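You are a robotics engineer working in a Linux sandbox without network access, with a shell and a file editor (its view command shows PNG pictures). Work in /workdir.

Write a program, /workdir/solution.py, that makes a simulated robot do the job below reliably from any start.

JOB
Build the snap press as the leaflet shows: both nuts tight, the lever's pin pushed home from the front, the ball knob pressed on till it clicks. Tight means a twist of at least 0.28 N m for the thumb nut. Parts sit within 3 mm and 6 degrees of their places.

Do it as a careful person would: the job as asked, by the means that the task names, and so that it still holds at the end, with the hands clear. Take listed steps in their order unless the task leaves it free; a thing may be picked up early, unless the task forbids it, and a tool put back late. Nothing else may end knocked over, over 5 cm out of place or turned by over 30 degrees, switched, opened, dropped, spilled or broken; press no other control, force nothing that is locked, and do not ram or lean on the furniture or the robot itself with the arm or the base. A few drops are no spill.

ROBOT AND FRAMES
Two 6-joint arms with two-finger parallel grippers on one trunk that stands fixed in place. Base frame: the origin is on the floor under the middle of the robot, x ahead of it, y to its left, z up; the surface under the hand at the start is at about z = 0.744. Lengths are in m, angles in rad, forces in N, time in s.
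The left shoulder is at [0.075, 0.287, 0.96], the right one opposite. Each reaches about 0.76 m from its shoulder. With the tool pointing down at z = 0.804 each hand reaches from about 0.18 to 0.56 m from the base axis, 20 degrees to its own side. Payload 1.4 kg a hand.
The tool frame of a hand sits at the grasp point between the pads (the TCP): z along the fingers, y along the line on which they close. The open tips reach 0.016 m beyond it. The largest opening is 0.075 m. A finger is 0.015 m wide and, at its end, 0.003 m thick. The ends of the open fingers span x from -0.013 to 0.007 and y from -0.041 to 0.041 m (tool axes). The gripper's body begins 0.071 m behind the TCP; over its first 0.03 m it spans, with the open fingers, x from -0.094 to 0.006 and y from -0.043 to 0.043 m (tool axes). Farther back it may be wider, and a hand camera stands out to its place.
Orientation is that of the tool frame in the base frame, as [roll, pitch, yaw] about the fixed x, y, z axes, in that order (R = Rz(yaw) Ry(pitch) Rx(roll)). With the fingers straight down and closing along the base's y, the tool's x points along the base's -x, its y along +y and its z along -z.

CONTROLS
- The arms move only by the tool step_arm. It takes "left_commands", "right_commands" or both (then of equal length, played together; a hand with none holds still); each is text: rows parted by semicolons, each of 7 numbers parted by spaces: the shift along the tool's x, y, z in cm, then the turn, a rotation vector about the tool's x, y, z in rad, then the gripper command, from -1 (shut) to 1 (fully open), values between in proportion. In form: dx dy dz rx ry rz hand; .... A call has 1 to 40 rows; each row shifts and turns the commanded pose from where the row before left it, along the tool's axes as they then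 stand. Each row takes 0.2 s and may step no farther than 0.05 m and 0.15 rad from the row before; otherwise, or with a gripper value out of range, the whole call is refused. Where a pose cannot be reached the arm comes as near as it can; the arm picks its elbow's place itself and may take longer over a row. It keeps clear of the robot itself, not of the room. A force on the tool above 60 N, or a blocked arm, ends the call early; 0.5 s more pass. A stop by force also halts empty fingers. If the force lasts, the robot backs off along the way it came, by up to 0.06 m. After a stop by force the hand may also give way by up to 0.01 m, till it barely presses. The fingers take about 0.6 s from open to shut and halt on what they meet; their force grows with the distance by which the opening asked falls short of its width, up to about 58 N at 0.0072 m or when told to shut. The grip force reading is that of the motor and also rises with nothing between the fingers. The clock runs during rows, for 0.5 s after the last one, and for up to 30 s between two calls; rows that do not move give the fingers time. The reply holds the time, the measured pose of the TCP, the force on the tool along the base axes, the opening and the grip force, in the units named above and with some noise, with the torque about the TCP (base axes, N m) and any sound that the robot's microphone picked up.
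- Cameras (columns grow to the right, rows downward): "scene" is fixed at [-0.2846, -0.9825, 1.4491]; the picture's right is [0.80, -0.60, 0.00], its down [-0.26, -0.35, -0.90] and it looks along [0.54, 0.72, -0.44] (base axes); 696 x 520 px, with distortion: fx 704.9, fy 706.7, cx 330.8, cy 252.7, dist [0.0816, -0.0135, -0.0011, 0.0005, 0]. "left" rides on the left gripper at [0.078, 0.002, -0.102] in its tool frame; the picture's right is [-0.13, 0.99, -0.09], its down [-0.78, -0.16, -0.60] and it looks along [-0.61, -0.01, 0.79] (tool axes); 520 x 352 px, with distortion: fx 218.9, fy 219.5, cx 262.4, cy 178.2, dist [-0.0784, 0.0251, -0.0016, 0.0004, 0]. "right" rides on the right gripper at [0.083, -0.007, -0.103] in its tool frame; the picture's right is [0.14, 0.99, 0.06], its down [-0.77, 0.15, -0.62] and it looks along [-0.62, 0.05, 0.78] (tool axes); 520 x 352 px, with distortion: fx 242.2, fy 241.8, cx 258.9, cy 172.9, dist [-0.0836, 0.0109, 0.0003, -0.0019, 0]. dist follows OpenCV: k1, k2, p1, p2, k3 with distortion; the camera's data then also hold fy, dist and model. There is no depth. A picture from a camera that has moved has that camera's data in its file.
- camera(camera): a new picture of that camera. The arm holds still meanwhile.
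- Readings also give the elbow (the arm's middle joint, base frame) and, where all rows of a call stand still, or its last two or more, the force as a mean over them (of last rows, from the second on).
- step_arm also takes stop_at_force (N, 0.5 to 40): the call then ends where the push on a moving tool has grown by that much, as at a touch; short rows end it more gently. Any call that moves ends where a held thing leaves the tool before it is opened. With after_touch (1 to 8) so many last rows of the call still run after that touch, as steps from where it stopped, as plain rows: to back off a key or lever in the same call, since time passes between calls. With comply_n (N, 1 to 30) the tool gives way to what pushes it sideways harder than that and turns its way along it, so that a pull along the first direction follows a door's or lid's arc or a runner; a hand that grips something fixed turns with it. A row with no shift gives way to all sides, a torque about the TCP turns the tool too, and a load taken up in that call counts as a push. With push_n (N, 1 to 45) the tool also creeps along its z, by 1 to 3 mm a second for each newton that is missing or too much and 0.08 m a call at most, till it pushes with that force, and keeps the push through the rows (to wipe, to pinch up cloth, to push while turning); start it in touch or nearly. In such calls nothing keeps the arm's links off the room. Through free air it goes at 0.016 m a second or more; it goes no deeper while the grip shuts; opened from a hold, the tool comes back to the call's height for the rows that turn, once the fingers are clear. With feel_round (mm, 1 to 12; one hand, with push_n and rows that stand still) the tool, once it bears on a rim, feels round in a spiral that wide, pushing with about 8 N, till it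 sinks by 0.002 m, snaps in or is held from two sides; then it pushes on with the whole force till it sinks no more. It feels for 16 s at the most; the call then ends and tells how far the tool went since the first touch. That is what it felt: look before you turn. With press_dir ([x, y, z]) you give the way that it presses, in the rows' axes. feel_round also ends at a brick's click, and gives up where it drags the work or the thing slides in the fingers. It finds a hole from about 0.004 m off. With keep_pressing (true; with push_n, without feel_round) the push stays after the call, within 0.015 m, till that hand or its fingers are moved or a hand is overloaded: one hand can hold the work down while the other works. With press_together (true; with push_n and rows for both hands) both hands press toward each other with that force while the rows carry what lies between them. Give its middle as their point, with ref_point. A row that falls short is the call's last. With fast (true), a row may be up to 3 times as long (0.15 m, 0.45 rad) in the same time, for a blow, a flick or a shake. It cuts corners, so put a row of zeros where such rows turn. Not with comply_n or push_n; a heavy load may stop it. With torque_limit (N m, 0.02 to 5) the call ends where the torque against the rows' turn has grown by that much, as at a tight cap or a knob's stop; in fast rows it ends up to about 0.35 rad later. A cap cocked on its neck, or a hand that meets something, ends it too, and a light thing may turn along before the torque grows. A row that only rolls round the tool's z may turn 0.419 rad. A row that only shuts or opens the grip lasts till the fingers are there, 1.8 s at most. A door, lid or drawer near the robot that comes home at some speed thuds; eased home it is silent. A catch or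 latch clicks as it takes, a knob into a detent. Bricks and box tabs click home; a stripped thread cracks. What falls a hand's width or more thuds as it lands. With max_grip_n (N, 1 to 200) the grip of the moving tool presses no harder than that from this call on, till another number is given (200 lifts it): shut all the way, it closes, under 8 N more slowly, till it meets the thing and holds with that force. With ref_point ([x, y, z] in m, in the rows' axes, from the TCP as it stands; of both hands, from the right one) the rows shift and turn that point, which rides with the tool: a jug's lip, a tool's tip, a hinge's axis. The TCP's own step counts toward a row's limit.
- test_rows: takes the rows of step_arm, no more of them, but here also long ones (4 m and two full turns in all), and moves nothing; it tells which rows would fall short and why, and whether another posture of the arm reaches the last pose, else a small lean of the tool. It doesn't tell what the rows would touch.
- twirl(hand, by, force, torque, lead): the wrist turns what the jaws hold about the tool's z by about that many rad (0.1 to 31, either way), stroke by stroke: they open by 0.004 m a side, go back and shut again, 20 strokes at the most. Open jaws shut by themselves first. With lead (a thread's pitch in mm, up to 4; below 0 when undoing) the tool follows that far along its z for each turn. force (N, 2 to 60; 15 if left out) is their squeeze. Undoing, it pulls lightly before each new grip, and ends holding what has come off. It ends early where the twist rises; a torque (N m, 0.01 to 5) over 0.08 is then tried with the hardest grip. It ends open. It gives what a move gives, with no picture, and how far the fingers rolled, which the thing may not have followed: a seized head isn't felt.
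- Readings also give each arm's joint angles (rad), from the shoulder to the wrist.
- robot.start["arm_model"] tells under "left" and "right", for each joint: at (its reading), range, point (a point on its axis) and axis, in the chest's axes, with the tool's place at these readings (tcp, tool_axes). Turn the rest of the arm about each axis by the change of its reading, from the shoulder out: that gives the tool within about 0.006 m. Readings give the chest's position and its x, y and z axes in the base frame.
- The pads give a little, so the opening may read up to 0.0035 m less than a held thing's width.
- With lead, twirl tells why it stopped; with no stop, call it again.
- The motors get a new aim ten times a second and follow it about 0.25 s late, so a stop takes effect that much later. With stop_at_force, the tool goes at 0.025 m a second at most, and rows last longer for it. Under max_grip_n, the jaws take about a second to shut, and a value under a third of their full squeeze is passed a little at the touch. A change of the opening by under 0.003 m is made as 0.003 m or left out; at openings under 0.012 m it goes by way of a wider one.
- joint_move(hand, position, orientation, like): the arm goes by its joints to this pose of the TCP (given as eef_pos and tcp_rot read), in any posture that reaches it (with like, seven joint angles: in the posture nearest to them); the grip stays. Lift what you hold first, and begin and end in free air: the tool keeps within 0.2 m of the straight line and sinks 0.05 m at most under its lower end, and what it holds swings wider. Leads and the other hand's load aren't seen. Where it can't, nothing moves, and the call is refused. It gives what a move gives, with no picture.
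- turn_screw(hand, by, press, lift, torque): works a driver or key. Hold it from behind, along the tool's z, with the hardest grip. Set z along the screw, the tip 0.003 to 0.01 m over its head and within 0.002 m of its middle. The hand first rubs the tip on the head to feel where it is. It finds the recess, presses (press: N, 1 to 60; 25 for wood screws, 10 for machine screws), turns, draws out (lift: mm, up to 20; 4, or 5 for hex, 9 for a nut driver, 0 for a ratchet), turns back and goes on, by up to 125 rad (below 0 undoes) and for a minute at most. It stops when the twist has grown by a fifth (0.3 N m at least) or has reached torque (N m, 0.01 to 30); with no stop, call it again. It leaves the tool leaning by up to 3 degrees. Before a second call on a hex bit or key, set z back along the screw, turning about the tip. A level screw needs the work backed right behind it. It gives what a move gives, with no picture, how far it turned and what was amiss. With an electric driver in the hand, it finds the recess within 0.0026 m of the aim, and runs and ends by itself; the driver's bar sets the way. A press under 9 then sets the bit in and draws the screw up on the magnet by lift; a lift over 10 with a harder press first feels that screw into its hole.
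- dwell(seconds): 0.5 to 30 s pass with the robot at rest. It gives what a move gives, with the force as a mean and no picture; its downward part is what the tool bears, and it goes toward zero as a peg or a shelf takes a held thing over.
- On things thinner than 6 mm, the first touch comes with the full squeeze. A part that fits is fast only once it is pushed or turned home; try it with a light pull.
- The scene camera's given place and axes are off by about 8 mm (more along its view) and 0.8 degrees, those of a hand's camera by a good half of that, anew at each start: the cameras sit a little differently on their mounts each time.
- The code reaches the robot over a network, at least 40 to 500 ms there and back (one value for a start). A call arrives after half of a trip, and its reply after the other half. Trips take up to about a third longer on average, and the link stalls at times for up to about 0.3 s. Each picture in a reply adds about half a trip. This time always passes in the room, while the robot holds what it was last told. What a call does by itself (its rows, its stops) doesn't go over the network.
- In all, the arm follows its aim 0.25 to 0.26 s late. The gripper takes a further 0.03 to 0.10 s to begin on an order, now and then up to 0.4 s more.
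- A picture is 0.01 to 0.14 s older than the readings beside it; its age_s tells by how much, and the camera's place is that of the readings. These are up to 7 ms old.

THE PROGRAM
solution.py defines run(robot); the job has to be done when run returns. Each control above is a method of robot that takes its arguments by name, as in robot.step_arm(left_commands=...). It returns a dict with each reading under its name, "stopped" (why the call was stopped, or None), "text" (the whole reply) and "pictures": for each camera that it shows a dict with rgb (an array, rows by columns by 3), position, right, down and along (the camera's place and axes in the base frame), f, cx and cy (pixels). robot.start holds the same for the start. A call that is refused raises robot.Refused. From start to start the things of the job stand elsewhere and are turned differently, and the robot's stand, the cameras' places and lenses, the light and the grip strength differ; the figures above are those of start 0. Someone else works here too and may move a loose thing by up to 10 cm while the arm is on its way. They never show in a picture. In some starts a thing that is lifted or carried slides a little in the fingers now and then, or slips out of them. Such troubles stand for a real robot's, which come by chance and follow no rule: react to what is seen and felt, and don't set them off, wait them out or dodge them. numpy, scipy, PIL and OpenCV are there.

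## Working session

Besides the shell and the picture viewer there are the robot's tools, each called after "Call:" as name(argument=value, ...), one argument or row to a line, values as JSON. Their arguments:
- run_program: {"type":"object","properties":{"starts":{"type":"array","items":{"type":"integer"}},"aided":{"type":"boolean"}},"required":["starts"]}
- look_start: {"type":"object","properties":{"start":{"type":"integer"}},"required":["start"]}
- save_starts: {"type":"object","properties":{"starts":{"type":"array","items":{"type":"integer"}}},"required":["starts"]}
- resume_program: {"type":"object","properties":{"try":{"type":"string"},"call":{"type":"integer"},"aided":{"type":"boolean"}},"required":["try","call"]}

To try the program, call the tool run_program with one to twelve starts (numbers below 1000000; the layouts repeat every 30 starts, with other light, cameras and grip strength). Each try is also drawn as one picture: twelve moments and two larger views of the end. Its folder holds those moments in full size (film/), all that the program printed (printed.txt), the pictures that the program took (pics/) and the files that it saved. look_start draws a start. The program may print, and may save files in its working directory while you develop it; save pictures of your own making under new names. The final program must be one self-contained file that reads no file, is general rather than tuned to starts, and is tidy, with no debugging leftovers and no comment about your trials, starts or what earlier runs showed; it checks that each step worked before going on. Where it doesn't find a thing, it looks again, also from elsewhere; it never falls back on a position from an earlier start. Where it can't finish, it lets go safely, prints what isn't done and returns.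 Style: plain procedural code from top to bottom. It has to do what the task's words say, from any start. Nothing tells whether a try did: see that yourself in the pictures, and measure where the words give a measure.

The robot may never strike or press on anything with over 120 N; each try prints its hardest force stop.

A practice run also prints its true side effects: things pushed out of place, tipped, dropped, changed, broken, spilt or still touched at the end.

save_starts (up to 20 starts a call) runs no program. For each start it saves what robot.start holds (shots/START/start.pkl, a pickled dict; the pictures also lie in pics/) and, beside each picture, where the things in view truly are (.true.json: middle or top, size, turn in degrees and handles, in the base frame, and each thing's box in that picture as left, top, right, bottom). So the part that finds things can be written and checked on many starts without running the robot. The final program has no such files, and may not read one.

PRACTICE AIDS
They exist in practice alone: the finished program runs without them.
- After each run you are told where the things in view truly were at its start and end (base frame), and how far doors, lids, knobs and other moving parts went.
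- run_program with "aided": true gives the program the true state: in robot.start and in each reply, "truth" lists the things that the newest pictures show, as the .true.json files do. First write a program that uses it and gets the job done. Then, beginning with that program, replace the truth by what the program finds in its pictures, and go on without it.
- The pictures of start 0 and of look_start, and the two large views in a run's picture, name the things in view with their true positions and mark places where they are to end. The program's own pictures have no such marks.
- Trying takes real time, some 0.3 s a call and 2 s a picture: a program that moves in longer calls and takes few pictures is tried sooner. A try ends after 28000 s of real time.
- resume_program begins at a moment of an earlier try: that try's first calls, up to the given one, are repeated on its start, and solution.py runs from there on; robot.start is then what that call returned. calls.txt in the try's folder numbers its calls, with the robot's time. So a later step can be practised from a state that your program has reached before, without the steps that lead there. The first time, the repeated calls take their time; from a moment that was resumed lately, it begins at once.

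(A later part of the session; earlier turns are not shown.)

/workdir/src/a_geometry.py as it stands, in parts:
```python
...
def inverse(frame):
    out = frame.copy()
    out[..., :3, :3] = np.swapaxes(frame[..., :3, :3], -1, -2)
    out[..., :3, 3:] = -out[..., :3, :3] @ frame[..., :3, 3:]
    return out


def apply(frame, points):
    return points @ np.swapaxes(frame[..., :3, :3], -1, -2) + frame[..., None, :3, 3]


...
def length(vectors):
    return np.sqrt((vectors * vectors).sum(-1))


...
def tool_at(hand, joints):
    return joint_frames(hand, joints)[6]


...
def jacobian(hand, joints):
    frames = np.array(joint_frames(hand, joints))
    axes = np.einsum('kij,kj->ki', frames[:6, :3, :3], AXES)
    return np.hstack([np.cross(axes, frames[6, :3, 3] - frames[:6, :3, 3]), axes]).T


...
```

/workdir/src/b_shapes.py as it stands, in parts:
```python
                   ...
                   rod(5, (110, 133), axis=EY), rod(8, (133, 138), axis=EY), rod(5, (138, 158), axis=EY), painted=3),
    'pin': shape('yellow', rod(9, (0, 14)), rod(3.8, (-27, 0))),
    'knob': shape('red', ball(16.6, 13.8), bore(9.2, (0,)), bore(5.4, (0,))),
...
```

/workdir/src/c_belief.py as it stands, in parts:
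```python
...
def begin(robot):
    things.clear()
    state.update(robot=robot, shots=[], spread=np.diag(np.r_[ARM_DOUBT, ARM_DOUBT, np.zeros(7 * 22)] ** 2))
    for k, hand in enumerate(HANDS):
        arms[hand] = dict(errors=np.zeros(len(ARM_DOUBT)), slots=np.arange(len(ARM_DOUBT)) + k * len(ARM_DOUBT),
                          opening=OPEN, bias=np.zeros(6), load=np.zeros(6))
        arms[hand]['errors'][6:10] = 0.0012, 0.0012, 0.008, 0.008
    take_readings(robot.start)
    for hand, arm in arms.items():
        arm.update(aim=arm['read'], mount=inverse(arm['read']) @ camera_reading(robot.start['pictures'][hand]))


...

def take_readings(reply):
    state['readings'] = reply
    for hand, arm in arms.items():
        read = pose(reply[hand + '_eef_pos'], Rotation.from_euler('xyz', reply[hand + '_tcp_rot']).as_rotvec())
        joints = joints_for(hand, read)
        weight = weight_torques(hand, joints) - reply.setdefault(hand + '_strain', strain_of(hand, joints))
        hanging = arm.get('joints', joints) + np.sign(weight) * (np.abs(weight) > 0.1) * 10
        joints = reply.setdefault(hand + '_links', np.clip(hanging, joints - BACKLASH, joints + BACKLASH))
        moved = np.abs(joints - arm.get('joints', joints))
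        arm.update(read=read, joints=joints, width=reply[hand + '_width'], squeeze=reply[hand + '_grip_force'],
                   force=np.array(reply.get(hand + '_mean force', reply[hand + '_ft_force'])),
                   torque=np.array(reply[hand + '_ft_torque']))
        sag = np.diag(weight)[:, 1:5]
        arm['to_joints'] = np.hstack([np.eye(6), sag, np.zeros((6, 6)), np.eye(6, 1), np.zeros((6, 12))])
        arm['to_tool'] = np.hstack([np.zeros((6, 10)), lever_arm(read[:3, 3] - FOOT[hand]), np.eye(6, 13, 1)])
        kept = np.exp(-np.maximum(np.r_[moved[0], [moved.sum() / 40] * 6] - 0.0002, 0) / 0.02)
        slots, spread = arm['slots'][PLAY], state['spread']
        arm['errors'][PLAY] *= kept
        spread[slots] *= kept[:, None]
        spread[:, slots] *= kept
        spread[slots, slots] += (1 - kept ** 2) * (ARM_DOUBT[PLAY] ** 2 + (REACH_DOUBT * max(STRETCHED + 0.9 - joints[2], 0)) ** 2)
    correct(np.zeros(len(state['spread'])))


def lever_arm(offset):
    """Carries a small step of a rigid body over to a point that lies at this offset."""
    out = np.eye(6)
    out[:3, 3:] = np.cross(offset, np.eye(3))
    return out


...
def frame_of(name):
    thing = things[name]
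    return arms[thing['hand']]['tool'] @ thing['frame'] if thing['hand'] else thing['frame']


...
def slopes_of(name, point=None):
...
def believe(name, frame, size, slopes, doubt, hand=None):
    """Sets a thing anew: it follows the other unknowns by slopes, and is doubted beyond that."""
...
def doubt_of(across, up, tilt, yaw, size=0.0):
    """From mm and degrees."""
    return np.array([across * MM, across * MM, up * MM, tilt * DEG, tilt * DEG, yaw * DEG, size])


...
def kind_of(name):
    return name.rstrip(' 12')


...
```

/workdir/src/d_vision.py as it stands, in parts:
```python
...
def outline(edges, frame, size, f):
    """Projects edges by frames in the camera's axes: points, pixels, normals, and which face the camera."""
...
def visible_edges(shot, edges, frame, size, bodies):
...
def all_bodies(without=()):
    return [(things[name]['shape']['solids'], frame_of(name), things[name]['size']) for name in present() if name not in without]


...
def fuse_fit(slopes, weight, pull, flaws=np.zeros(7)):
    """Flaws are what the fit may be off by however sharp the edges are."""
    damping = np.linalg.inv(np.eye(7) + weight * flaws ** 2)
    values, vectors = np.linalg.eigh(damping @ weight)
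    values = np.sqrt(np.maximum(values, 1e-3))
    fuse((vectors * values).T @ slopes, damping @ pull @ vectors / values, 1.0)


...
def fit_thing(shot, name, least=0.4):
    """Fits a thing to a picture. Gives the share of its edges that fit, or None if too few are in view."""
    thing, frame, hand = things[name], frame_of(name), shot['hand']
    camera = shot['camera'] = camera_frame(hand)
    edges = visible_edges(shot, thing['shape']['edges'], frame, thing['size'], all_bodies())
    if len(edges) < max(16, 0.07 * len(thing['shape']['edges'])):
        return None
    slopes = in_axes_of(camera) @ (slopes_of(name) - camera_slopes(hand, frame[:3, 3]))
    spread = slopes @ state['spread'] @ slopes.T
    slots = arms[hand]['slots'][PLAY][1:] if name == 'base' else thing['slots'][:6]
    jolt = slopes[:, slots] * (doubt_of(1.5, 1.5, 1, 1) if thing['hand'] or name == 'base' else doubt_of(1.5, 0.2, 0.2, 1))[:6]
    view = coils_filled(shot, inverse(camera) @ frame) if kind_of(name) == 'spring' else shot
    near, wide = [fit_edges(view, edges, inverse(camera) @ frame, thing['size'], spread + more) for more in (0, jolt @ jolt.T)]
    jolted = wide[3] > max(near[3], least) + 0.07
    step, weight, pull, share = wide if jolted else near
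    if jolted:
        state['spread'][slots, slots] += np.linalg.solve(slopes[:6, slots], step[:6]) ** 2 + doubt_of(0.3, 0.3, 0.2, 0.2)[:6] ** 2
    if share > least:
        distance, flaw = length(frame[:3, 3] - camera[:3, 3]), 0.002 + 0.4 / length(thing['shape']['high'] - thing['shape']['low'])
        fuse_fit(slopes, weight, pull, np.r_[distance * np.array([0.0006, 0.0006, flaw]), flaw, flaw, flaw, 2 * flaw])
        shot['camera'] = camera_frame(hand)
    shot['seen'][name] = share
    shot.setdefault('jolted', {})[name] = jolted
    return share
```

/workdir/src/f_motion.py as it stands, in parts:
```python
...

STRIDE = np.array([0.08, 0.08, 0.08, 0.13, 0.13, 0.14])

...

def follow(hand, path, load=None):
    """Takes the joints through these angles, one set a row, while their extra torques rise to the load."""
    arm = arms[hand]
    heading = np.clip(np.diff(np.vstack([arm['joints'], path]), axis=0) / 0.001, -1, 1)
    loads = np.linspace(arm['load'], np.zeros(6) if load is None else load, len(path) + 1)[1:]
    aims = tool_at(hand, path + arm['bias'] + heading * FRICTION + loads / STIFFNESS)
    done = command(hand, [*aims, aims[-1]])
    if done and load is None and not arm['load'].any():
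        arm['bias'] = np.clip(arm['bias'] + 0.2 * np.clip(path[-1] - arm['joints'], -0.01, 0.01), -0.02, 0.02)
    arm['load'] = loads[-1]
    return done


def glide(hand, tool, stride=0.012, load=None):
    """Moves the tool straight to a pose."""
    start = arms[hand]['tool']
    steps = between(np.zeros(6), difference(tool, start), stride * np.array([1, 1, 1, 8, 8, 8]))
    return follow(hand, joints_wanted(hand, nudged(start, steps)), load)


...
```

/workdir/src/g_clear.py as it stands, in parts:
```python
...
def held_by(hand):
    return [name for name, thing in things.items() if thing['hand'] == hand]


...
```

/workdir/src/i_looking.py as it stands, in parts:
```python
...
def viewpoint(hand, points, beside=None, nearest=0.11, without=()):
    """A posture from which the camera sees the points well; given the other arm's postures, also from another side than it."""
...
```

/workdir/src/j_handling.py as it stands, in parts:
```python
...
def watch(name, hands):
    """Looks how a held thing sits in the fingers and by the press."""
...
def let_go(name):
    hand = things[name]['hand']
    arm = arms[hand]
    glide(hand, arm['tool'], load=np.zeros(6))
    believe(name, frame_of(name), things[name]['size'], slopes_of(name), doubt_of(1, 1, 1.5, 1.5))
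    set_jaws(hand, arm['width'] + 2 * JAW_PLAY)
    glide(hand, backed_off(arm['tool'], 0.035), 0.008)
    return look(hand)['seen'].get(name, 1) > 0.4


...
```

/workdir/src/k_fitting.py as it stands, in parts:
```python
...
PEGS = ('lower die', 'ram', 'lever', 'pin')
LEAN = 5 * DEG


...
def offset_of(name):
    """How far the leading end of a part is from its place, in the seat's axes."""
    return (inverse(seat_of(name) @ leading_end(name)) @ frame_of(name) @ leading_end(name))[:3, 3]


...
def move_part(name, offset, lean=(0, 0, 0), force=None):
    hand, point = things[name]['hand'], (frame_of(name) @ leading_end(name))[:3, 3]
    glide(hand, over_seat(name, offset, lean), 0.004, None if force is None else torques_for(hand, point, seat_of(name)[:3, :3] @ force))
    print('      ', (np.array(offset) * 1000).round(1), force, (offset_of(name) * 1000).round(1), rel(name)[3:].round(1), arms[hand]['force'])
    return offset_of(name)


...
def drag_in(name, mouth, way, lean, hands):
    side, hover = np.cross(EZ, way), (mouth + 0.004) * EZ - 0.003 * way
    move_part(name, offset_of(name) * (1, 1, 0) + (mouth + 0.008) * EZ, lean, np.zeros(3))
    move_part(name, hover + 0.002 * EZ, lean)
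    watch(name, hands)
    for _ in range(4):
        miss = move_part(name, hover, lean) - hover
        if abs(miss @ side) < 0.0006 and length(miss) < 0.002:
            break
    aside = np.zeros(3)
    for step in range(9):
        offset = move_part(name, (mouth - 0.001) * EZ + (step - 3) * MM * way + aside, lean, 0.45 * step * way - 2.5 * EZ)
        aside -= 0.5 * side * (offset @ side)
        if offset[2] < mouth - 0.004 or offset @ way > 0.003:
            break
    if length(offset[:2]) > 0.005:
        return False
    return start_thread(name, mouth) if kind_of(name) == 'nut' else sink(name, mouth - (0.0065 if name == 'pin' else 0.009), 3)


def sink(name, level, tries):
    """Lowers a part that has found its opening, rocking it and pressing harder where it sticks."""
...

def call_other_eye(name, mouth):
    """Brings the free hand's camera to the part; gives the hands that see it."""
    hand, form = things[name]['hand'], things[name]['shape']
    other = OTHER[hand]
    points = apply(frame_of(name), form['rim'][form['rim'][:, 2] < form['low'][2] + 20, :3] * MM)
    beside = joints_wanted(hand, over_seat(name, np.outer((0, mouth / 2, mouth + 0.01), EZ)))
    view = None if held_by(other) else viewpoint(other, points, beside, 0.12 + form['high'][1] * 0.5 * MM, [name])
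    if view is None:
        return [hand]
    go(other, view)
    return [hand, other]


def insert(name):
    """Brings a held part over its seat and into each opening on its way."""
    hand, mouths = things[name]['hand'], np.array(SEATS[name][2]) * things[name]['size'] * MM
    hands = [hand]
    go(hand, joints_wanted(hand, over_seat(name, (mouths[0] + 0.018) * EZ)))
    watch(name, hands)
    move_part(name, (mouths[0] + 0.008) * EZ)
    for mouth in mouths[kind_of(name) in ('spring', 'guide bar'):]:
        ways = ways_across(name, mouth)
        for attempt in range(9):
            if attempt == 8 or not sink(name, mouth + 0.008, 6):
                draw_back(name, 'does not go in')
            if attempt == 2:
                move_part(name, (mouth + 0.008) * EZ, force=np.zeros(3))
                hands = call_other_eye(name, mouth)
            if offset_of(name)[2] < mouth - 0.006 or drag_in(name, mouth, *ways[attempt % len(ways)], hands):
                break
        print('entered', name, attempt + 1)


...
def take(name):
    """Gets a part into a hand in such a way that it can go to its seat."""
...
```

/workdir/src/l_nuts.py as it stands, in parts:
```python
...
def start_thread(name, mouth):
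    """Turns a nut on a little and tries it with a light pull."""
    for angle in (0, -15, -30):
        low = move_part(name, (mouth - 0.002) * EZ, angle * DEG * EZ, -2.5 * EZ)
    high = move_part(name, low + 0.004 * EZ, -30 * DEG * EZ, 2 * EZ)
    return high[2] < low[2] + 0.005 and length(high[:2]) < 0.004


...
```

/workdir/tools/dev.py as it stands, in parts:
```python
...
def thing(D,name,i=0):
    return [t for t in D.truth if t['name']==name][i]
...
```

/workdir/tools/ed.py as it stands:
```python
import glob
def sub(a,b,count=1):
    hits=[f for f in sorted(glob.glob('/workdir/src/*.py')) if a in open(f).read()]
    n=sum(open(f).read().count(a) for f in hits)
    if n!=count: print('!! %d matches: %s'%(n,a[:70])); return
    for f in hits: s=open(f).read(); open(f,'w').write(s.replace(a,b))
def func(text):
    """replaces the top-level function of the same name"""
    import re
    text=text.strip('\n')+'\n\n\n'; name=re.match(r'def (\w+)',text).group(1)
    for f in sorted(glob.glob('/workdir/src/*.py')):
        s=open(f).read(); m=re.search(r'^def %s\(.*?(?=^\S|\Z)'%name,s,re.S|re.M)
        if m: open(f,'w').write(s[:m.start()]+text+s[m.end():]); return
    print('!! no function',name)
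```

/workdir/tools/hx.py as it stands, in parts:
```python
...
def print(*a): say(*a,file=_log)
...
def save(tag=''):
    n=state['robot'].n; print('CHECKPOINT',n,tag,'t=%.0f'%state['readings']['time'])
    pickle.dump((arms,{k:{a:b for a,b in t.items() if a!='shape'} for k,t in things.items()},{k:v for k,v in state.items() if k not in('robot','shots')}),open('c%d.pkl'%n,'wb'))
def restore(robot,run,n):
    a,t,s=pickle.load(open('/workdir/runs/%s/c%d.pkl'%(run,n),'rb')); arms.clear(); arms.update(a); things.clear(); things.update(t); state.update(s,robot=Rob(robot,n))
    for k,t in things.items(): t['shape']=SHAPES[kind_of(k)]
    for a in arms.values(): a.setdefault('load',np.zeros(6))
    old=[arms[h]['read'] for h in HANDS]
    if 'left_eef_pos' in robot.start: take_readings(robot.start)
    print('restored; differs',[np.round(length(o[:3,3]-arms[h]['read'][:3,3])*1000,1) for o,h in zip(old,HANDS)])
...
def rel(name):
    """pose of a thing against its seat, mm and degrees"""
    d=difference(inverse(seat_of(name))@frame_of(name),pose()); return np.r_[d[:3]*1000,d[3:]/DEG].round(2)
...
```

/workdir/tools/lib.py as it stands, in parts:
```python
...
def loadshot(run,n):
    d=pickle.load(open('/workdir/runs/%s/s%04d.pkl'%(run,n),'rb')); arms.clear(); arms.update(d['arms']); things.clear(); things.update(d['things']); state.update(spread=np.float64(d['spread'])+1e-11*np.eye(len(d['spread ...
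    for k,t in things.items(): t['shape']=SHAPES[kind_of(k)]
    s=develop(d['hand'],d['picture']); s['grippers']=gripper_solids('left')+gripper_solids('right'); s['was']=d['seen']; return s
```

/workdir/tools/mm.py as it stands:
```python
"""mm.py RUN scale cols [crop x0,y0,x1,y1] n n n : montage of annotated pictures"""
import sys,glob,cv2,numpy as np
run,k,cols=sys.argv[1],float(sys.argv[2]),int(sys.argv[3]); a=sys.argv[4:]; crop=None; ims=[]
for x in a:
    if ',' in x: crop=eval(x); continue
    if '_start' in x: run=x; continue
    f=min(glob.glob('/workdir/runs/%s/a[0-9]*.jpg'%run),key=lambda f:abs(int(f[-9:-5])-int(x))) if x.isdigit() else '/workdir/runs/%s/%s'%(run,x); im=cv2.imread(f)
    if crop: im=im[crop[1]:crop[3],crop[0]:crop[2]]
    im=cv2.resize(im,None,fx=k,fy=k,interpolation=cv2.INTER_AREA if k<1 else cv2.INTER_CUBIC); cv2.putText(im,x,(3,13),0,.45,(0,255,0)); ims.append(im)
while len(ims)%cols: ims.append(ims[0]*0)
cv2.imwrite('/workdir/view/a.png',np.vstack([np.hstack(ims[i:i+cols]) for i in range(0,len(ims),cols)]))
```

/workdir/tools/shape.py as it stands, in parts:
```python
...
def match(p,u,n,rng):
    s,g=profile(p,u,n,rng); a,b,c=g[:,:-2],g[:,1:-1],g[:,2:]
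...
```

```bash
cd /workdir; cat runs/034_start18/log.txt | sed -E 's/ +/ /g' | cut -c1-150 | tail -50
```

```text
restored; differs [np.float64(0.2), np.float64(0.2)]
pick pin right 1.1
 look 659 r pe80 ra52 pi66!
 look 661 r pe76 ra50 pi64
 look 664 r pe75 ra56 pi46
grip pin right w 17.5 16.5 s 0.974 [ 0.9 -0.4 1.3]
 look 669 r ba72 pi41
carry pin 0.5
CHECKPOINT 669 pin held t=1210
pick lever left 1.2
 [671] the left forearm leant on something, up to 6 N
 look 672 l le64
 look 674 l le62
 look 677 l le53
grip lever left w 9.7 9.5 s 0.974 [ 1.4 0.3 -1.7]
 look 683 l le66
carry lever 0.3
CHECKPOINT 683 lever held t=1230
 look 685 l he64 nu71 le57
 [ 0. 0. 27.5] None [-4.2 3. 20.2] [1.4 1. 0.2] [-0.6 1.5 -1.5]
 [-4.2 3. 27.5] [0. 0. 0.] [-5.8 5.3 20.2] [1.3 5.4 0.3] [-1.6 0.7 -1.8]
 [-3. 0. 25.5] None [-3.4 3.5 20.2] [0.9 5.4 0.3] [-0.9 0.8 -1.8]
 look 689 l he72 nu75 le62
 [-3. 0. 23.5] None [-2. 2.8 19.5] [0.8 4.8 0.3] [ 0.2 -0.9 -0.9]
 [-3. 0. 23.5] None [-2.4 2.2 19.8] [0.8 5. 0.2] [-0.7 1.4 -1.5]
 [-3. 0. 23.5] None [-2.4 2.3 20.6] [0.8 4.7 0.2] [ 1.6 0.7 -2.2]
 [-3. 0. 23.5] None [-4.1 2. 19.9] [0.6 5.5 0.2] [-1.9 0.9 -1.6]
 [-3. 0. 18.5] [ 0. 0. -2.5] [-3. 1. 18.2] [0.4 5.1 0.1] [0.6 0.6 1. ]
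 [-2. -0.5 18.5] [ 0.45 0. -2.5 ] [-0.9 -1.1 19.7] [-0.2 5. 0. ] [-1.4 1.2 0.7]
 [-1. 0.1 18.5] [ 0.9 0. -2.5] [-0.5 2. 10.6] [1. 5.2 0.1] [-2.1 -1.2 -0.8]
entered lever 1
 [-0.5 1. 0. ] [0. 0. 0.] [-0.6 0.9 0.8] [-0.4 -0. 0. ] [ 2.2 -0.1 -1.6]
CHECKPOINT 697 lever in t=1250
 look 699 l he57 nu87 pi50
 look 700 r ba57 ra67 he69 nu88 nu87 pi39
slid? pin 0.7408489
 look 701 l he59 le66
 look 702 r ba54 ra68 he68 nu88 nu86 le51
CHECKPOINT 702 both t=1256
```

```bash
cd /workdir/tools; python mm.py 034_start18 1 2 250,150,950,700 701 702
```

```text
(no output)
```

View /workdir/view/a.png

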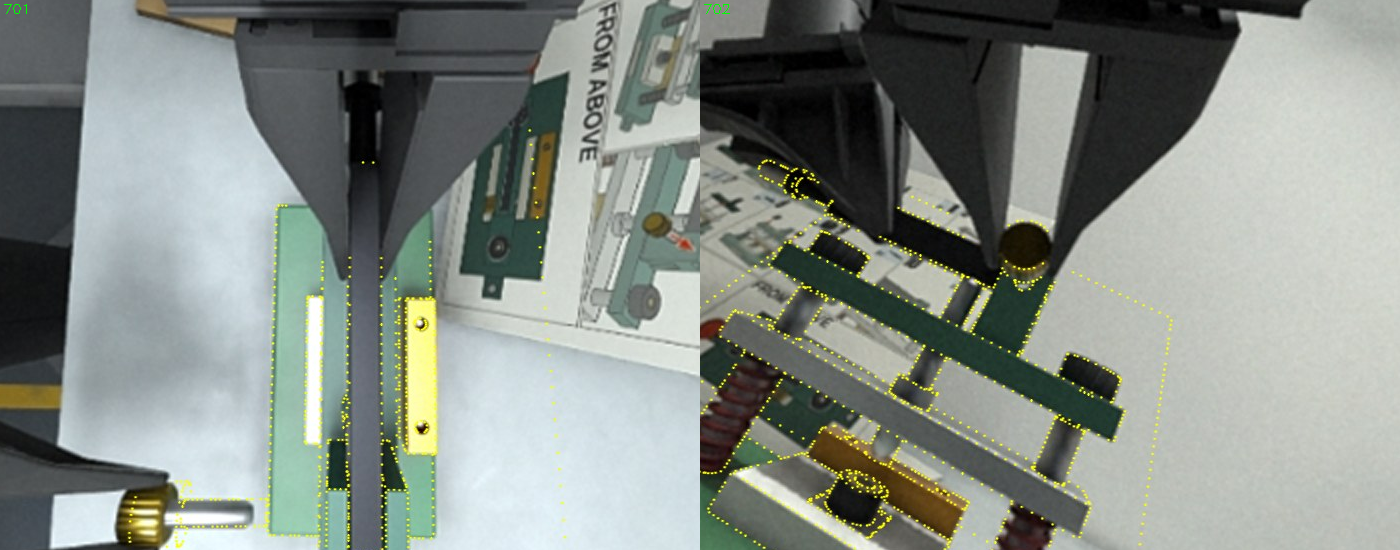

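```bash
cd /workdir/tools; cat zoom.py; python - <<'E'
from lib import *
ims=[]
for run,n in (('034_start18',699),('034_start18',700),('034_start18',664),('034_start18',669)):
    s=loadshot(run,n); t=things['pin']; F=inverse(s['camera'])@frame_of('pin')
    c=outline(t['shape']['edges'],F,t['size'],s['f'])[1].mean(0); k=7 if n==699 else 7; w=50 if n==699 else 25
    e=visible_edges(s,t['shape']['edges'],frame_of('pin'),t['size'],all_bodies()); u=outline(e,F,t['size'],s['f'])[1]
    x0,y0=int(c[0])-w,int(c[1])-25; im=cv2.resize(np.uint8(np.clip(s['rgb'][y0:y0+50,x0:x0+2*w,::-1],0,255)),None,fx=k,fy=k,interpolation=cv2.INTER_CUBIC)
    for a in u: cv2.circle(im,tuple(np.round((a-(x0,y0)+.5)*k-.5).astype(int).tolist()),1,(255,0,255),-1)
    ims.append(im[::-1,::-1])
cv2.imwrite('/workdir/view/a.png',np.hstack(ims))
E
```

```text
from lib import *
def zoom(s,name,out=300,at=None,half=None,dots=True):
    t=things[name]; F=inverse(camera_frame(s['hand']))@frame_of(name); s['camera']=camera_frame(s['hand'])
    sh=t['shape']; c=apply(F,(np.array(at if at is not None else (sh['low']+sh['high'])/2)*MM*t['size'])[None])[0]; u=c[:2]/c[2]*s['f']+CANVAS/2
    r=(half or length(sh['high']-sh['low'])*0.48)*MM/c[2]*s['f']; k=out/2/r
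    M=np.array([[-k,0,out/2+k*u[0]],[0,-k,out/2+k*u[1]]]); im=cv2.warpAffine(s['rgb'][:,:,::-1].copy(),M,(out,out),flags=cv2.INTER_CUBIC); im=np.uint8(255*np.clip(im/255,0,1)**0.65)
    if dots:
        e=visible_edges(s,sh['edges'],frame_of(name),t['size'],all_bodies())
        if len(e):
            for a in outline(e,F,t['size'],s['f'])[1]: cv2.circle(im,tuple(np.round((M@np.r_[a,1])*8).astype(int).tolist()),7,(255,255,0),-1,cv2.LINE_AA,3)
    return im
def freefit(s,name,size=None):
    if size: things[name]['size']=size
    for d in(doubt_of(2,2,2,2),doubt_of(2,2,2,2)): loosen(name,d); sh=fit_thing(s,name,0.1)
    return sh
if __name__=='__main__':
    ims=[]
    for name,ns in eval(sys.argv[2]).items():
        for n in ns:
            s=loadshot(sys.argv[1],n); sh=freefit(s,name) if len(sys.argv)>4 else s['was'].get(name); im=zoom(s,name); cv2.putText(im,'%d %.2f'%(n,sh or 0),(3,12),0,.45,(0,255,0)); ims.append(im)
    tile(ims,int(sys.argv[3]))
```

View /workdir/view/a.png

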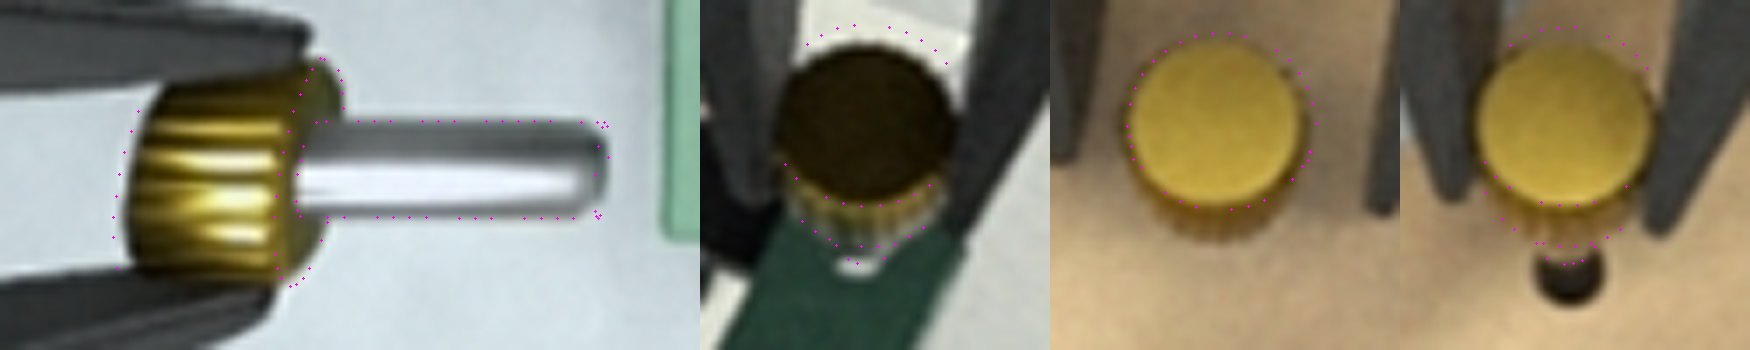

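```bash
cd /workdir/tools; python - <<'E'
from ed import *
sub("rod(9, (0, 14)), rod(3.8, (-27, 0))","rod(8.75, (0, 13.4)), rod(3.8, (-27, 0))")
sub("    hands = [hand]\n    go(hand","    hands = [hand, OTHER[hand]] if held_by(OTHER[hand]) else [hand]\n    go(hand")
E
cat > ../solution.py <<'E'
import sys; sys.path.insert(0,'/workdir/tools')
from hx import *
def run(robot):
    restore(robot,'034_start18',697)
    try:
        for k in range(6):
            move_part('lever',(0,0,0),force=np.zeros(3)); watch('lever',['left']); print(rel('lever'))
            if length(offset_of('lever')[1:])<.0005: break
        insert('pin'); save('pin in')
        watch('lever',HANDS); print(rel('lever'))
        print(sink('pin',0,5)); watch('lever',HANDS); print(rel('lever')); watch('pin',HANDS); print(rel('pin')); save('sunk')
        for push in (4,8,12,16,20,25,30):
            o=offset_of('pin'); move_part('pin',(0,0,o[2]-.001),force=-push*EZ)
            if 'click' in state['readings']['text']: break
        move_part('pin',offset_of('pin'),force=np.zeros(3)); watch('pin',HANDS); print(rel('pin')); save('pushed')
    except Exception:
        import traceback; say(traceback.format_exc()[-900:])
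E
```

```text
(no output)
```

Call:
resume_program(
  try="034_start18",
  call=697,
)

```text
start 18: the program ran to its end; ended at 1390 s after 116 calls; force stops 0; side effects: press lever is still touched; press pin is still touched; picture: runs/035_start18/film.png
truly, at the start (base frame, m): die table middle [0.723, 0.219, 0.737], turned -164.0 degrees; edge fence middle [0.581, -0.517, 0.744], turned -26.0 degrees; lower die middle [0.457, -0.281, 0.765], turned 63.0 degrees; return spring middle [0.382, -0.245, 0.778], turned -98.0 degrees; return spring middle [0.367, -0.354, 0.778], turned -98.0 degrees; guide bar middle [0.365, 0.259, 0.755], turned 85.0 degrees; ram middle [0.505, -0.384, 0.783], turned -143.0 degrees; press head middle [0.56, 0.28, 0.769], turned -159.0 degrees; press lever middle [0.444, 0.229, 0.758], turned 81.0 degrees; pivot pin middle [0.481, -0.333, 0.759], turned 75.0 degrees; thumb nut middle [0.375, -0.299, 0.76], turned 166.0 degrees; thumb nut middle [0.359, -0.408, 0.76], turned 53.0 degrees; ball knob middle [0.313, -0.264, 0.745], turned 172.0 degrees; peg board middle [0.371, -0.326, 0.745], turned -98.0 degrees; pin rack middle [0.481, -0.333, 0.748], turned -65.0 degrees; parts board middle [0.438, 0.216, 0.74], turned -110.0 degrees
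truly, at the end (base frame, m): die table middle [0.447, -0.063, 0.755], turned 85.0 degrees; edge fence middle [0.485, -0.067, 0.761], turned 85.0 degrees; lower die middle [0.447, -0.062, 0.761], turned 55.0 degrees; return spring middle [0.44, -0.131, 0.772], turned -159.0 degrees; return spring middle [0.453, 0.005, 0.772], turned 94.0 degrees; guide bar middle [0.447, -0.062, 0.803], turned -95.0 degrees; ram middle [0.447, -0.063, 0.826], turned -84.0 degrees; press head middle [0.448, -0.062, 0.86], turned -95.0 degrees; press lever middle [0.451, -0.013, 0.877], turned 60.0 degrees; pivot pin middle [0.44, -0.085, 0.878], turned 86.0 degrees; thumb nut middle [0.441, -0.131, 0.852], turned 146.0 degrees; thumb nut middle [0.453, 0.005, 0.852], turned 27.0 degrees; ball knob middle [0.313, -0.264, 0.745], turned 172.0 degrees; leaflet middle [0.651, 0.141, 0.865], turned -105.0 degrees; parts board middle [0.438, 0.216, 0.74], turned -110.0 degrees; peg board middle [0.371, -0.327, 0.745], turned -98.0 degrees
```

```bash
cd /workdir; cat runs/035_start18/log.txt | sed -E 's/ +/ /g; s/\[ /[/g; s/ \]/]/g' | cut -c1-150 | tail -70
```

```text
 [-1. -0.5 19.8] [0. 0. 0.] [-1.9 -0.8 24.1] [0.1 -0.1 0.3] [-5.3 0.5 1.7]
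 [-1. -0.5 19.8] [-0.295 0.27 -1.5] [-1.2 -0.9 23.] [-0.7 0.4 -0.2] [-5.9 -0.2 0.4]
 [-1. -0.5 19.8] [0.07 -0.797 -3.] [-1.5 -1.4 23.4] [0. -1.7 2.6] [-6.9 -0.1 -0.7]
 [0. 0. 34.3] [0. 0. 0.] [-0.5 1.3 33.6] [0.4 0.1 -0.2] [0.7 1.1 -1.3]
 [-0.5 1.3 34.3] [0. 0. 0.] [-2.4 -0.3 34.3] [-0.2 -4.9 0.2] [-0.7 0. 0.3]
 [3. -0. 32.3] None [2.2 -0.4 33.4] [-0. -5. 0.1] [-0.7 0. -1.2]
 look 759 r ba60 ra62 he59 nu89 nu82 pi57!
 [3. -0. 30.3] None [3.3 -1. 30.7] [-0.1 -4.2 0.3] [0.8 -0.2 0.8]
 [3. -0. 30.3] None [3.6 0.7 30.1] [-0.3 -4.4 0.1] [0.2 0.1 0.2]
 [3. -0. 30.3] None [1.8 -0.7 31.3] [-0.1 -4.6 0.6] [0.3 0.5 -0.6]
 [3. -0. 30.3] None [0.5 -1.6 31.7] [-0.1 -4.4 0.9] [-0.7 0. 0.8]
 [3. -0. 25.3] [-0. 0. -2.5] [2.6 -1.7 24.9] [-0.8 -4.7 0.5] [-4.2 0.2 -0.4]
 [2. 0.9 25.3] [-0.45 0. -2.5] [-0.1 -1.2 25.2] [-0.5 -4.4 0.6] [-0.2 0.4 -0.9]
 [1. 1.4 25.3] [-0.9 0. -2.5] [-3.4 -0.8 25.3] [-0.2 -4.1 1.3] [-0.5 1.3 0.]
 [-1. -0.8 19.8] [0. 0. 0.] [-8.9 -4. 24.6] [-0.1 0.4 2.4] [-5.1 -0.1 -0.8]
 [-1. -0.8 19.8] [-0.295 0.27 -1.5] [-8.5 -2.5 24.3] [-0. 1.4 1.2] [-5.2 0.7 -1.7]
 [-1. -0.8 19.8] [0.07 -0.797 -3.] [-9.7 -3.2 25.] [0.8 -1.1 4.4] [-7.7 1. -0.5]
 [-9.7 -3.2 34.3] [0. 0. 0.] [-10.1 -3.1 33.2] [-0.1 4.7 0.4] [0.5 0.6 -1.5]
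 [-3. 0. 32.3] None [-3. 0.9 32.3] [0.2 5. 0.3] [0.1 0. -2.2]
 look 772 r ba47 ra63 he69 nu80 nu86 pi63!
 [-3. 0. 30.3] None [-4.3 -0.9 31.2] [0.1 5. 0.5] [0.2 1.5 -1.3]
 [-3. 0. 30.3] None [-2.3 1.3 30.1] [0.1 4.8 0.1] [-0.3 0.4 -1.]
 [-3. 0. 30.3] None [-4.5 -1.1 31.4] [0.2 5. 0.2] [0.1 0.7 -0.5]
 [-3. 0. 30.3] None [-3.1 0.7 30.4] [0. 4.9 0.1] [-0.2 0.2 -0.2]
 [-3. 0. 25.3] [0. 0. -2.5] [-1.2 0.7 22.8] [-0.4 4.3 -0.5] [-3.5 -0.3 -0.2]
 [-2. -0.4 25.3] [0.45 0. -2.5] [-1.4 -0.5 23.4] [-0.6 4.6 -0.3] [0.6 0.6 -0.3]
 [-1. -0.1 25.3] [0.9 0. -2.5] [1.8 0.3 23.] [-0.5 4.3 -0.5] [-0.9 -0.3 -1.4]
 [0. -0.3 25.3] [1.35 0. -2.5] [4.7 0.6 23.] [-0.7 4.2 -1.4] [-0.4 -0.6 -1.1]
 [1. 0.6 19.8] [0. 0. 0.] [-1.5 -0.4 21.3] [0.2 0.3 0.5] [-0.5 -0.4 0.8]
entered pin 4
CHECKPOINT 781 pin in t=1351
 look 782 l he76 nu64 le58
 look 783 r ba61 ra63 he61 nu88 nu87 le52
[-0.62 0.12 0.21 -0.51 0.41 -0.12]
 [-1. 0.6 7.2] [0. 0. 0.] [-2.9 -0.1 15.6] [0. 0.1 1.] [-10.2 -0.7 2.4]
 [-1. 0.6 0.6] [0. 0. 0.] [-3.1 -0.8 14.5] [0.1 -0.1 1.6] [-16. -0.4 5.8]
 [-1. 0.6 0.] [-0.295 0.27 -1.5] [-2.2 -1.1 13.9] [-0.6 0.6 1.3] [-15.4 -0.8 4.]
 [-1. 0.6 0.] [0. 0. 0.] [-1. -1.9 13.9] [-0.8 0.1 1.9] [-19.4 0.1 5.8]
 [-1. 0.6 0.] [-0.295 0.27 -1.5] [-3. -0.6 13.8] [-0.6 0.4 1.3] [-18.9 -0.9 8.1]
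 [-1. 0.6 0.] [0.07 -0.797 -3.] [-0.9 -3.1 13.2] [-1. -2.1 3.6] [-23.9 -0.1 7.7]
 [-1. 0.6 0.] [0.73 0.952 -4.5] [-0.1 -1.4 5.2] [1. 2. -1.7] [-10.7 -0.7 1.4]
 [-1. 0.6 0.] [0. 0. 0.] [-0.1 0.4 6.] [-0.1 -0.2 0.5] [-8.6 -1.7 4.3]
 [-1. 0.6 0.] [-0.295 0.27 -1.5] [-0.2 -0.2 5.2] [-0.7 0.4 0.1] [-8.9 0.1 1.4]
 [-1. 0.6 0.] [0.07 -0.797 -3.] [0.7 -0.5 5.6] [-0.3 -2.5 1.8] [-12. 0.7 5.2]
 [-1. 0.6 0.] [0.73 0.952 -4.5] [0.7 -0.7 3.3] [1.1 1.6 -2.6] [-9. 0. 1.5]
 [-1. 0.6 0.] [0. 0. 0.] [1. 1. 4.4] [-0.3 -0.3 -0.] [-6.2 -0.6 2.9]
 [-1. 0.6 0.] [-0.295 0.27 -1.5] [0.6 0.5 3.7] [-0.7 0.2 -0.2] [-7.2 -1.4 1.9]
 [-1. 0.6 0.] [0.07 -0.797 -3.] [1.3 -0.3 4.] [-0.1 -2.3 1.4] [-8.2 0.9 4.]
 [-1. 0.6 0.] [0.73 0.952 -4.5] [1.6 -0.3 2.8] [1.1 1.6 -2.7] [-5.4 0.7 -0.1]
 [-1. 0.6 0.] [-1.182 -0.209 -6.] [1.3 -0.8 2.7] [-3.5 -0.6 3.8] [-8.5 -1.2 4.2]
False
 look 800 l he66 nu65! le62
 look 801 r ba56 ra69 he64 nu88 nu89 le62
[-0.01 0.06 0.04 -0.48 -0.4 -0.56]
 look 802 l he70 nu62 pi57
 look 803 r ba58 ra68 he64 nu84 nu88! pi52
[-1.13 0.39 7.32 -3.24 -1.11 3.8]
CHECKPOINT 803 sunk t=1377
 [0. 0. 6.4] [-0. -0. -4.] [-0.1 -1.9 7.2] [-0.6 -0.4 0.6] [-5.2 1.3 -0.4]
 [0. 0. 6.2] [-0. -0. -8.] [0.5 -2.8 6.4] [-0.6 -0.1 0.4] [-7.4 3.1 -0.9]
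 [0. 0. 5.4] [-0. -0. -12.] [0.7 -3.8 3.9] [-0.9 -0.2 -0.] [-9.5 0.3 -0.6]
 [0. 0. 2.9] [-0. -0. -16.] [0.8 -3.9 -0.9] [-1.2 -0.3 -0.5] [-13.5 -0.2 -0.6]
 [0. 0. -1.9] [-0. -0. -20.] [0.7 -4.8 -2.] [-1.1 -0.4 0.1] [-22.9 0.4 1.8]
 [0. 0. -3.] [-0. -0. -25.] [1.2 -5.8 -2.8] [-1.2 -0.4 0.2] [-22.8 1.5 0.3]
 [0. 0. -3.8] [-0. -0. -30.] [0.8 -6.5 -3.5] [-1.5 -0.4 0.3] [-32.8 0.2 3.7]
 [0.8 -6.5 -3.5] [0. 0. 0.] [-0.1 -1.5 0.7] [0.5 0.1 0.1] [-2. 2.1 -1.1]
 look 812 l he69 nu62 pi63!
 look 813 r ba57 ra63 he63 nu87 nu87! pi46
[0.08 -0.26 0.87 0.99 -2.14 0.02]
CHECKPOINT 813 pushed t=1390
```

```bash
cd /workdir; cat runs/035_start18/log.txt | sed -E 's/ +/ /g; s/\[ /[/g; s/ \]/]/g' | cut -c1-110 | head -48; cd tools; python mm.py 035_start18 1 4 250,450,650,780 782 802 812 400,250,800,580 813
```

```text
restored; differs [np.float64(0.4), np.float64(0.4)]
 [0 0 0] [0. 0. 0.] [-0.3 0.4 0.5] [-0.3 -0. 0.1] [-0.7 1.7 -1.5]
 look 699 l he52 nu80 le61
[-0.48 0.98 0.31 -0.16 -0.11 -0.06]
 [0 0 0] [0. 0. 0.] [-0.2 0.8 0.2] [-0. 0.5 0.2] [-1.6 0.7 -1.]
 look 701 l he67 nu85 le67!
[-0.42 0.81 0.18 -0.12 0.81 -0.26]
 [0 0 0] [0. 0. 0.] [-0.7 -0. 1.] [-0.4 0.3 -0.2] [1.6 0.6 -0.3]
 look 703 l he63 nu82 le60
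[-0.48 0.21 0.99 -0.45 0.26 -0.24]
 [0 0 0] [0. 0. 0.] [-0.5 0.1 0.9] [-0.4 0.3 -0.2] [0.6 0.9 -1.6]
 look 705 l he62 nu81 le61
[-0.49 0.25 0.91 -0.56 0.23 -0.28]
 [0 0 0] [0. 0. 0.] [-0.5 0.3 0.8] [-0.4 0.2 -0.2] [1.5 0.3 -0.4]
 look 707 l he63 nu82 le61
[-0.46 0.35 0.86 -0.55 0.2 -0.26]
 [0 0 0] [0. 0. 0.] [-0.6 0.2 0.9] [-0.6 0.2 -0.3] [1.6 1.7 -0.7]
 look 709 l he62 nu82 le61
[-0.54 0.27 0.89 -0.66 0.19 -0.29]
 look 711 r ba54 ra68 he72 nu85 nu86 pi33
slid? pin 0.62692654
 look 712 l he66 nu79 pi61
 [0. 0. 34.3] None [-2.2 -2.6 35.7] [0.2 0.4 0.7] [-1.6 -0.7 -0.5]
 [-2.2 -2.6 34.3] [0. 0. 0.] [-1.6 -2.5 35.3] [-2. 4.4 -0.1] [0.1 0.1 -0.8]
 [-2.6 -1.5 32.3] None [-3.1 -1.6 34.4] [-2.2 4.6 -0.2] [-0.2 0.2 0.4]
 look 716 r ba52 ra59 he78 nu74 nu85 pi32
slid? pin 0.5440955
 look 717 l he68 nu72 pi65
 [-2.6 -1.5 30.3] None [-4.1 -2.4 31.8] [-2.2 4.5 0.4] [0. 0.2 0.]
 [-2.6 -1.5 30.3] None [-4.6 -2.6 31.6] [-2.3 4.5 0.3] [-1.2 -0.6 -0.4]
 [-2.6 -1.5 30.3] None [-3.8 -1.9 31.4] [-2.4 4.6 0.1] [0. 0.1 -0.7]
 [-2.6 -1.5 25.3] [0. 0. -2.5] [-1.2 -3.4 26.4] [-2.6 4.1 0.3] [-8. -0.7 1.7]
 [-2.3 0. 25.3] [0.39 0.225 -2.5] [-1.7 -1.7 25.8] [-2.9 4.5 0.3] [-3.6 -0.8 -0.3]
 [-1.6 0.8 25.3] [0.779 0.45 -2.5] [-1.3 -1.1 25.4] [-2.7 4.3 0.3] [-1.5 0.1 0.6]
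 [-0.8 1.4 25.3] [1.169 0.675 -2.5] [-1.6 -1.1 25.5] [-2.7 4.2 0.2] [-3.6 -0.7 -0.2]
 [0. 2. 25.3] [1.559 0.9 -2.5] [0.1 -1.1 25.4] [-2.9 4.4 0.7] [-3.7 -0.3 0.4]
 [0.6 2.9 25.3] [1.949 1.125 -2.5] [-0.3 -0.7 25.8] [-2.8 4.4 0.7] [-3.1 -2.2 -0.4]
 [1.4 3.6 25.3] [2.338 1.35 -2.5] [0.3 -0.6 25.7] [-2.9 4.3 0.8] [-3.8 -1.9 -0.9]
 [2.1 4.4 25.3] [2.728 1.575 -2.5] [3.1 -1. 25.] [-3.4 3.7 0.6] [-2.9 -2.1 -1.3]
 [2.3 5.9 25.3] [3.118 1.8 -2.5] [3.1 -0.9 25.2] [-3.5 3.9 0.8] [-3.1 -3.9 -2.]
 [1. -0.9 19.8] [0. 0. 0.] [1.7 -0.4 24.] [0.6 0.1 0.8] [-4.7 0.5 0.5]
 [1. -0.9 19.8] [-0.295 0.27 -1.5] [0.7 -0.6 23.3] [-0.4 0.4 -0.1] [-6.7 -1.9 1.6]
 [1. -0.9 19.8] [0. 0. 0.] [1.1 0.2 23.5] [0.4 -0.1 0.2] [-3.4 1.2 1.6]
 [1. -0.9 19.8] [-0.295 0.27 -1.5] [1.6 -0.6 23.] [-0.4 0.5 -0.3] [-6. -0.2 1.]
 [1. -0.9 19.8] [0.07 -0.797 -3.] [0.9 -1. 23.6] [0.4 -2. 2.1] [-6.7 0.3 1.4]
 [0.9 -1. 34.3] [0. 0. 0.] [-2.3 -2.3 34.7] [3.1 -3.8 0.3] [0.9 0.8 -0.6]
 [2.6 1.5 32.3] None [-0.2 0.3 32.9] [2.8 -3.8 0.5] [-0.4 -0.7 -0.8]
 look 737 r ba54 ra66 he53 nu87 nu85 pi35
```

View /workdir/view/a.png

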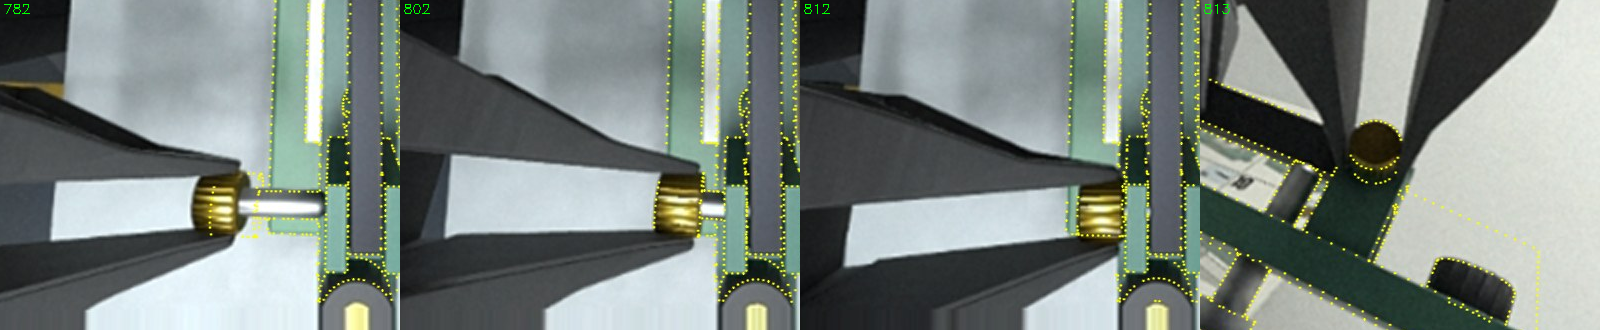

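```bash
cd /workdir/tools; python - <<'E'
import glob,re,numpy as np,collections
W=collections.defaultdict(lambda:collections.defaultdict(list))
for f in glob.glob('/workdir/runs/0[23][0-9]_*/log.txt'):
    name=None
    for l in open(f):
        m=re.match(r'CHECKPOINT \d+ (.*) t=',l)
        if m: name=m[1]
        if l.startswith('       [') and ' None ' in l: W[name][f.split('/')[3][3:]].append(float(l.split()[-1].strip(']') or l.split()[-2]))
for n,d in W.items(): print(n,{k:(round(np.median(v),1).item(),len(v)) for k,v in d.items()})
E
```

```text
None {'_start26': (0.5, 1), '_start18': (-0.3, 20)}
nut held {'_start26': (0.0, 2)}
die table {'_start18': (-0.3, 5), '_start26': (-0.7, 3), '_start5': (-0.4, 6), '_start7': (-0.6, 6), '_start0': (-0.1, 9)}
lower die {'_start18': (-0.9, 4), '_start26': (-0.1, 5), '_start5': (-0.2, 4), '_start7': (-0.3, 6), '_start0': (-0.5, 3)}
fence {'_start18': (-1.0, 3), '_start26': (-0.5, 3), '_start5': (-0.8, 4), '_start7': (-1.5, 6), '_start0': (-0.8, 6)}
spring 1 {'_start18': (-0.2, 3), '_start26': (-0.2, 3), '_start5': (0.9, 16), '_start7': (-0.7, 3), '_start0': (0.2, 6)}
spring 2 {'_start18': (0.1, 3), '_start26': (-0.0, 4), '_start5': (0.2, 3), '_start0': (-0.7, 5)}
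guide bar {'_start18': (-2.3, 6), '_start26': (-1.1, 7), '_start5': (-1.6, 4)}
ram {'_start18': (-0.1, 4), '_start26': (-0.6, 5), '_start5': (-0.3, 3)}
head {'_start18': (-4.5, 10), '_start26': (-1.2, 7), '_start5': (-0.5, 8)}
nut 1 {'_start18': (-0.5, 9)}
nut 2 {'_start18': (0.3, 3)}
lever held {'_start18': (-1.6, 6)}
```

```bash
cd /workdir/tools; python - <<'E'
from ed import *
sub("        sag = np.diag(weight)[:, 1:5]\n","        sag = weight[:, None] * np.eye(4)[[0, 0, 1, 2, 3, 3]]\n")
sub("STRIDE = np.array(","WEIGHTS = {'die table': 0.5, 'fence': 0.8, 'guide bar': 1.6, 'ram': 0.4, 'head': 2.0, 'lever': 1.6}\nSTRIDE = np.array(")
sub("def follow(",'''def payload(hand, joints):
    """The joint torques that bear what a hand holds."""
    torques, tool = np.zeros(6), tool_at(hand, joints)
    for name in held_by(hand):
        middle = apply(tool @ things[name]['frame'], things[name]['shape']['middle'][None] * MM)[0]
        torques += WEIGHTS.get(name, 0) * (lever_arm(middle - tool[:3, 3]) @ jacobian(hand, joints))[2]
    return torques


def follow(''')
sub("heading * FRICTION + loads / STIFFNESS)","heading * FRICTION + (loads + payload(hand, path[-1])) / STIFFNESS)")
sub("""    glide(hand, arm['tool'], load=np.zeros(6))
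    believe(name, frame_of(name), things[name]['size'], slopes_of(name), doubt_of(1, 1, 1.5, 1.5))
""","""    believe(name, frame_of(name), things[name]['size'], slopes_of(name), doubt_of(1, 1, 1.5, 1.5))
    glide(hand, arm['tool'], load=np.zeros(6))
""")
sub("""    spread = slopes @ state['spread'] @ slopes.T
    slots = arms""","""    pixels = outline(edges, inverse(camera) @ frame, thing['size'], shot['f'])[1]
    distance, flaw = length(frame[:3, 3] - camera[:3, 3]), 0.001 + 0.25 / length(pixels.std(0))
    flaws = np.r_[distance * np.array([0.0006, 0.0006, flaw]), flaw, flaw, flaw, 2 * flaw]
    spread = slopes @ state['spread'] @ slopes.T + np.diag(flaws ** 2)
    slots = arms""")
sub("""        distance, flaw = length(frame[:3, 3] - camera[:3, 3]), 0.002 + 0.4 / length(thing['shape']['high'] - thing['shape']['low'])
        fuse_fit(slopes, weight, pull, np.r_[distance * np.array([0.0006, 0.0006, flaw]), flaw, flaw, flaw, 2 * flaw])
""","""        fuse_fit(slopes, weight, pull, flaws)
""")
sub("""    return start_thread(name, mouth) if kind_of(name) == 'nut' else sink(name, mouth - (0.0065 if name == 'pin' else 0.009), 3)
""","""    if name in PRESS_FITS:
        return press_in(name, mouth - 0.005, 22)
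    return start_thread(name, mouth) if kind_of(name) == 'nut' else sink(name, mouth - 0.009, 3)
""")
sub("LEAN = 5 * DEG\n","PRESS_FITS = ('pin', 'knob')\nLEAN = 5 * DEG\n")
sub("def call_other_eye(",'''def press_in(name, level, most):
    """Pushes a tight part in as far as a level or a click, rocking it and pushing harder where it sticks."""
    offset, push = offset_of(name), 4
    for step in range(30):
        if offset[2] < level or push > most or length(offset[:2]) > 0.006 or state['clicked']:
            break
        rock = 1.2 * DEG * np.array([np.cos(2.4 * step), np.sin(2.4 * step), (-1) ** step])
        before, offset = offset, move_part(name, (offset[2] - 0.002) * EZ, rock, -push * EZ)
        push += 3 * (offset[2] > before[2] - 0.001)
    return offset[2] < level or state['clicked']


def call_other_eye(''')
sub("        take_readings(reply)\n        if reply['stopped']","        take_readings(reply)\n        state['clicked'] |= 'click' in reply['text']\n        if reply['stopped']")
sub("state.update(robot=robot, shots=[], spread","state.update(robot=robot, clicked=False, spread")
sub("""    view = None if held_by(other) else viewpoint(other, points, beside, 0.12 + form['high'][1] * 0.5 * MM, [name])
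""","""    view = viewpoint(other, points, beside, 0.12 + form['high'][1] * 0.5 * MM, [name])
""")
sub("            if attempt == 2:\n","            if attempt == 2 and len(hands) == 1:\n")
E
sed -i "s/    for a in arms.values(): a.setdefault('load',np.zeros(6))/    state.setdefault('clicked',False)/" hx.py
cat > ../solution.py <<'E'
import sys; sys.path.insert(0,'/workdir/tools')
from hx import *
def run(robot):
    restore(robot,'035_start18',813)
    try:
        let_go('pin'); let_go('lever')
        for name in('pin','lever'): print(rel(name)); things[name]['built']=True
        save('knob'); take('knob'); save('knob held')
        insert('knob'); save('knob on')
        press_in('knob',-.01,40); print(state['readings']['text'][-300:],[k for k in state['readings'] if not k.startswith(('left','right'))])
        print(let_go('knob'),rel('knob'),rel('lever')); save('end')
    except Exception:
        import traceback; say(traceback.format_exc()[-900:])
E
```

```text
(no output)
```

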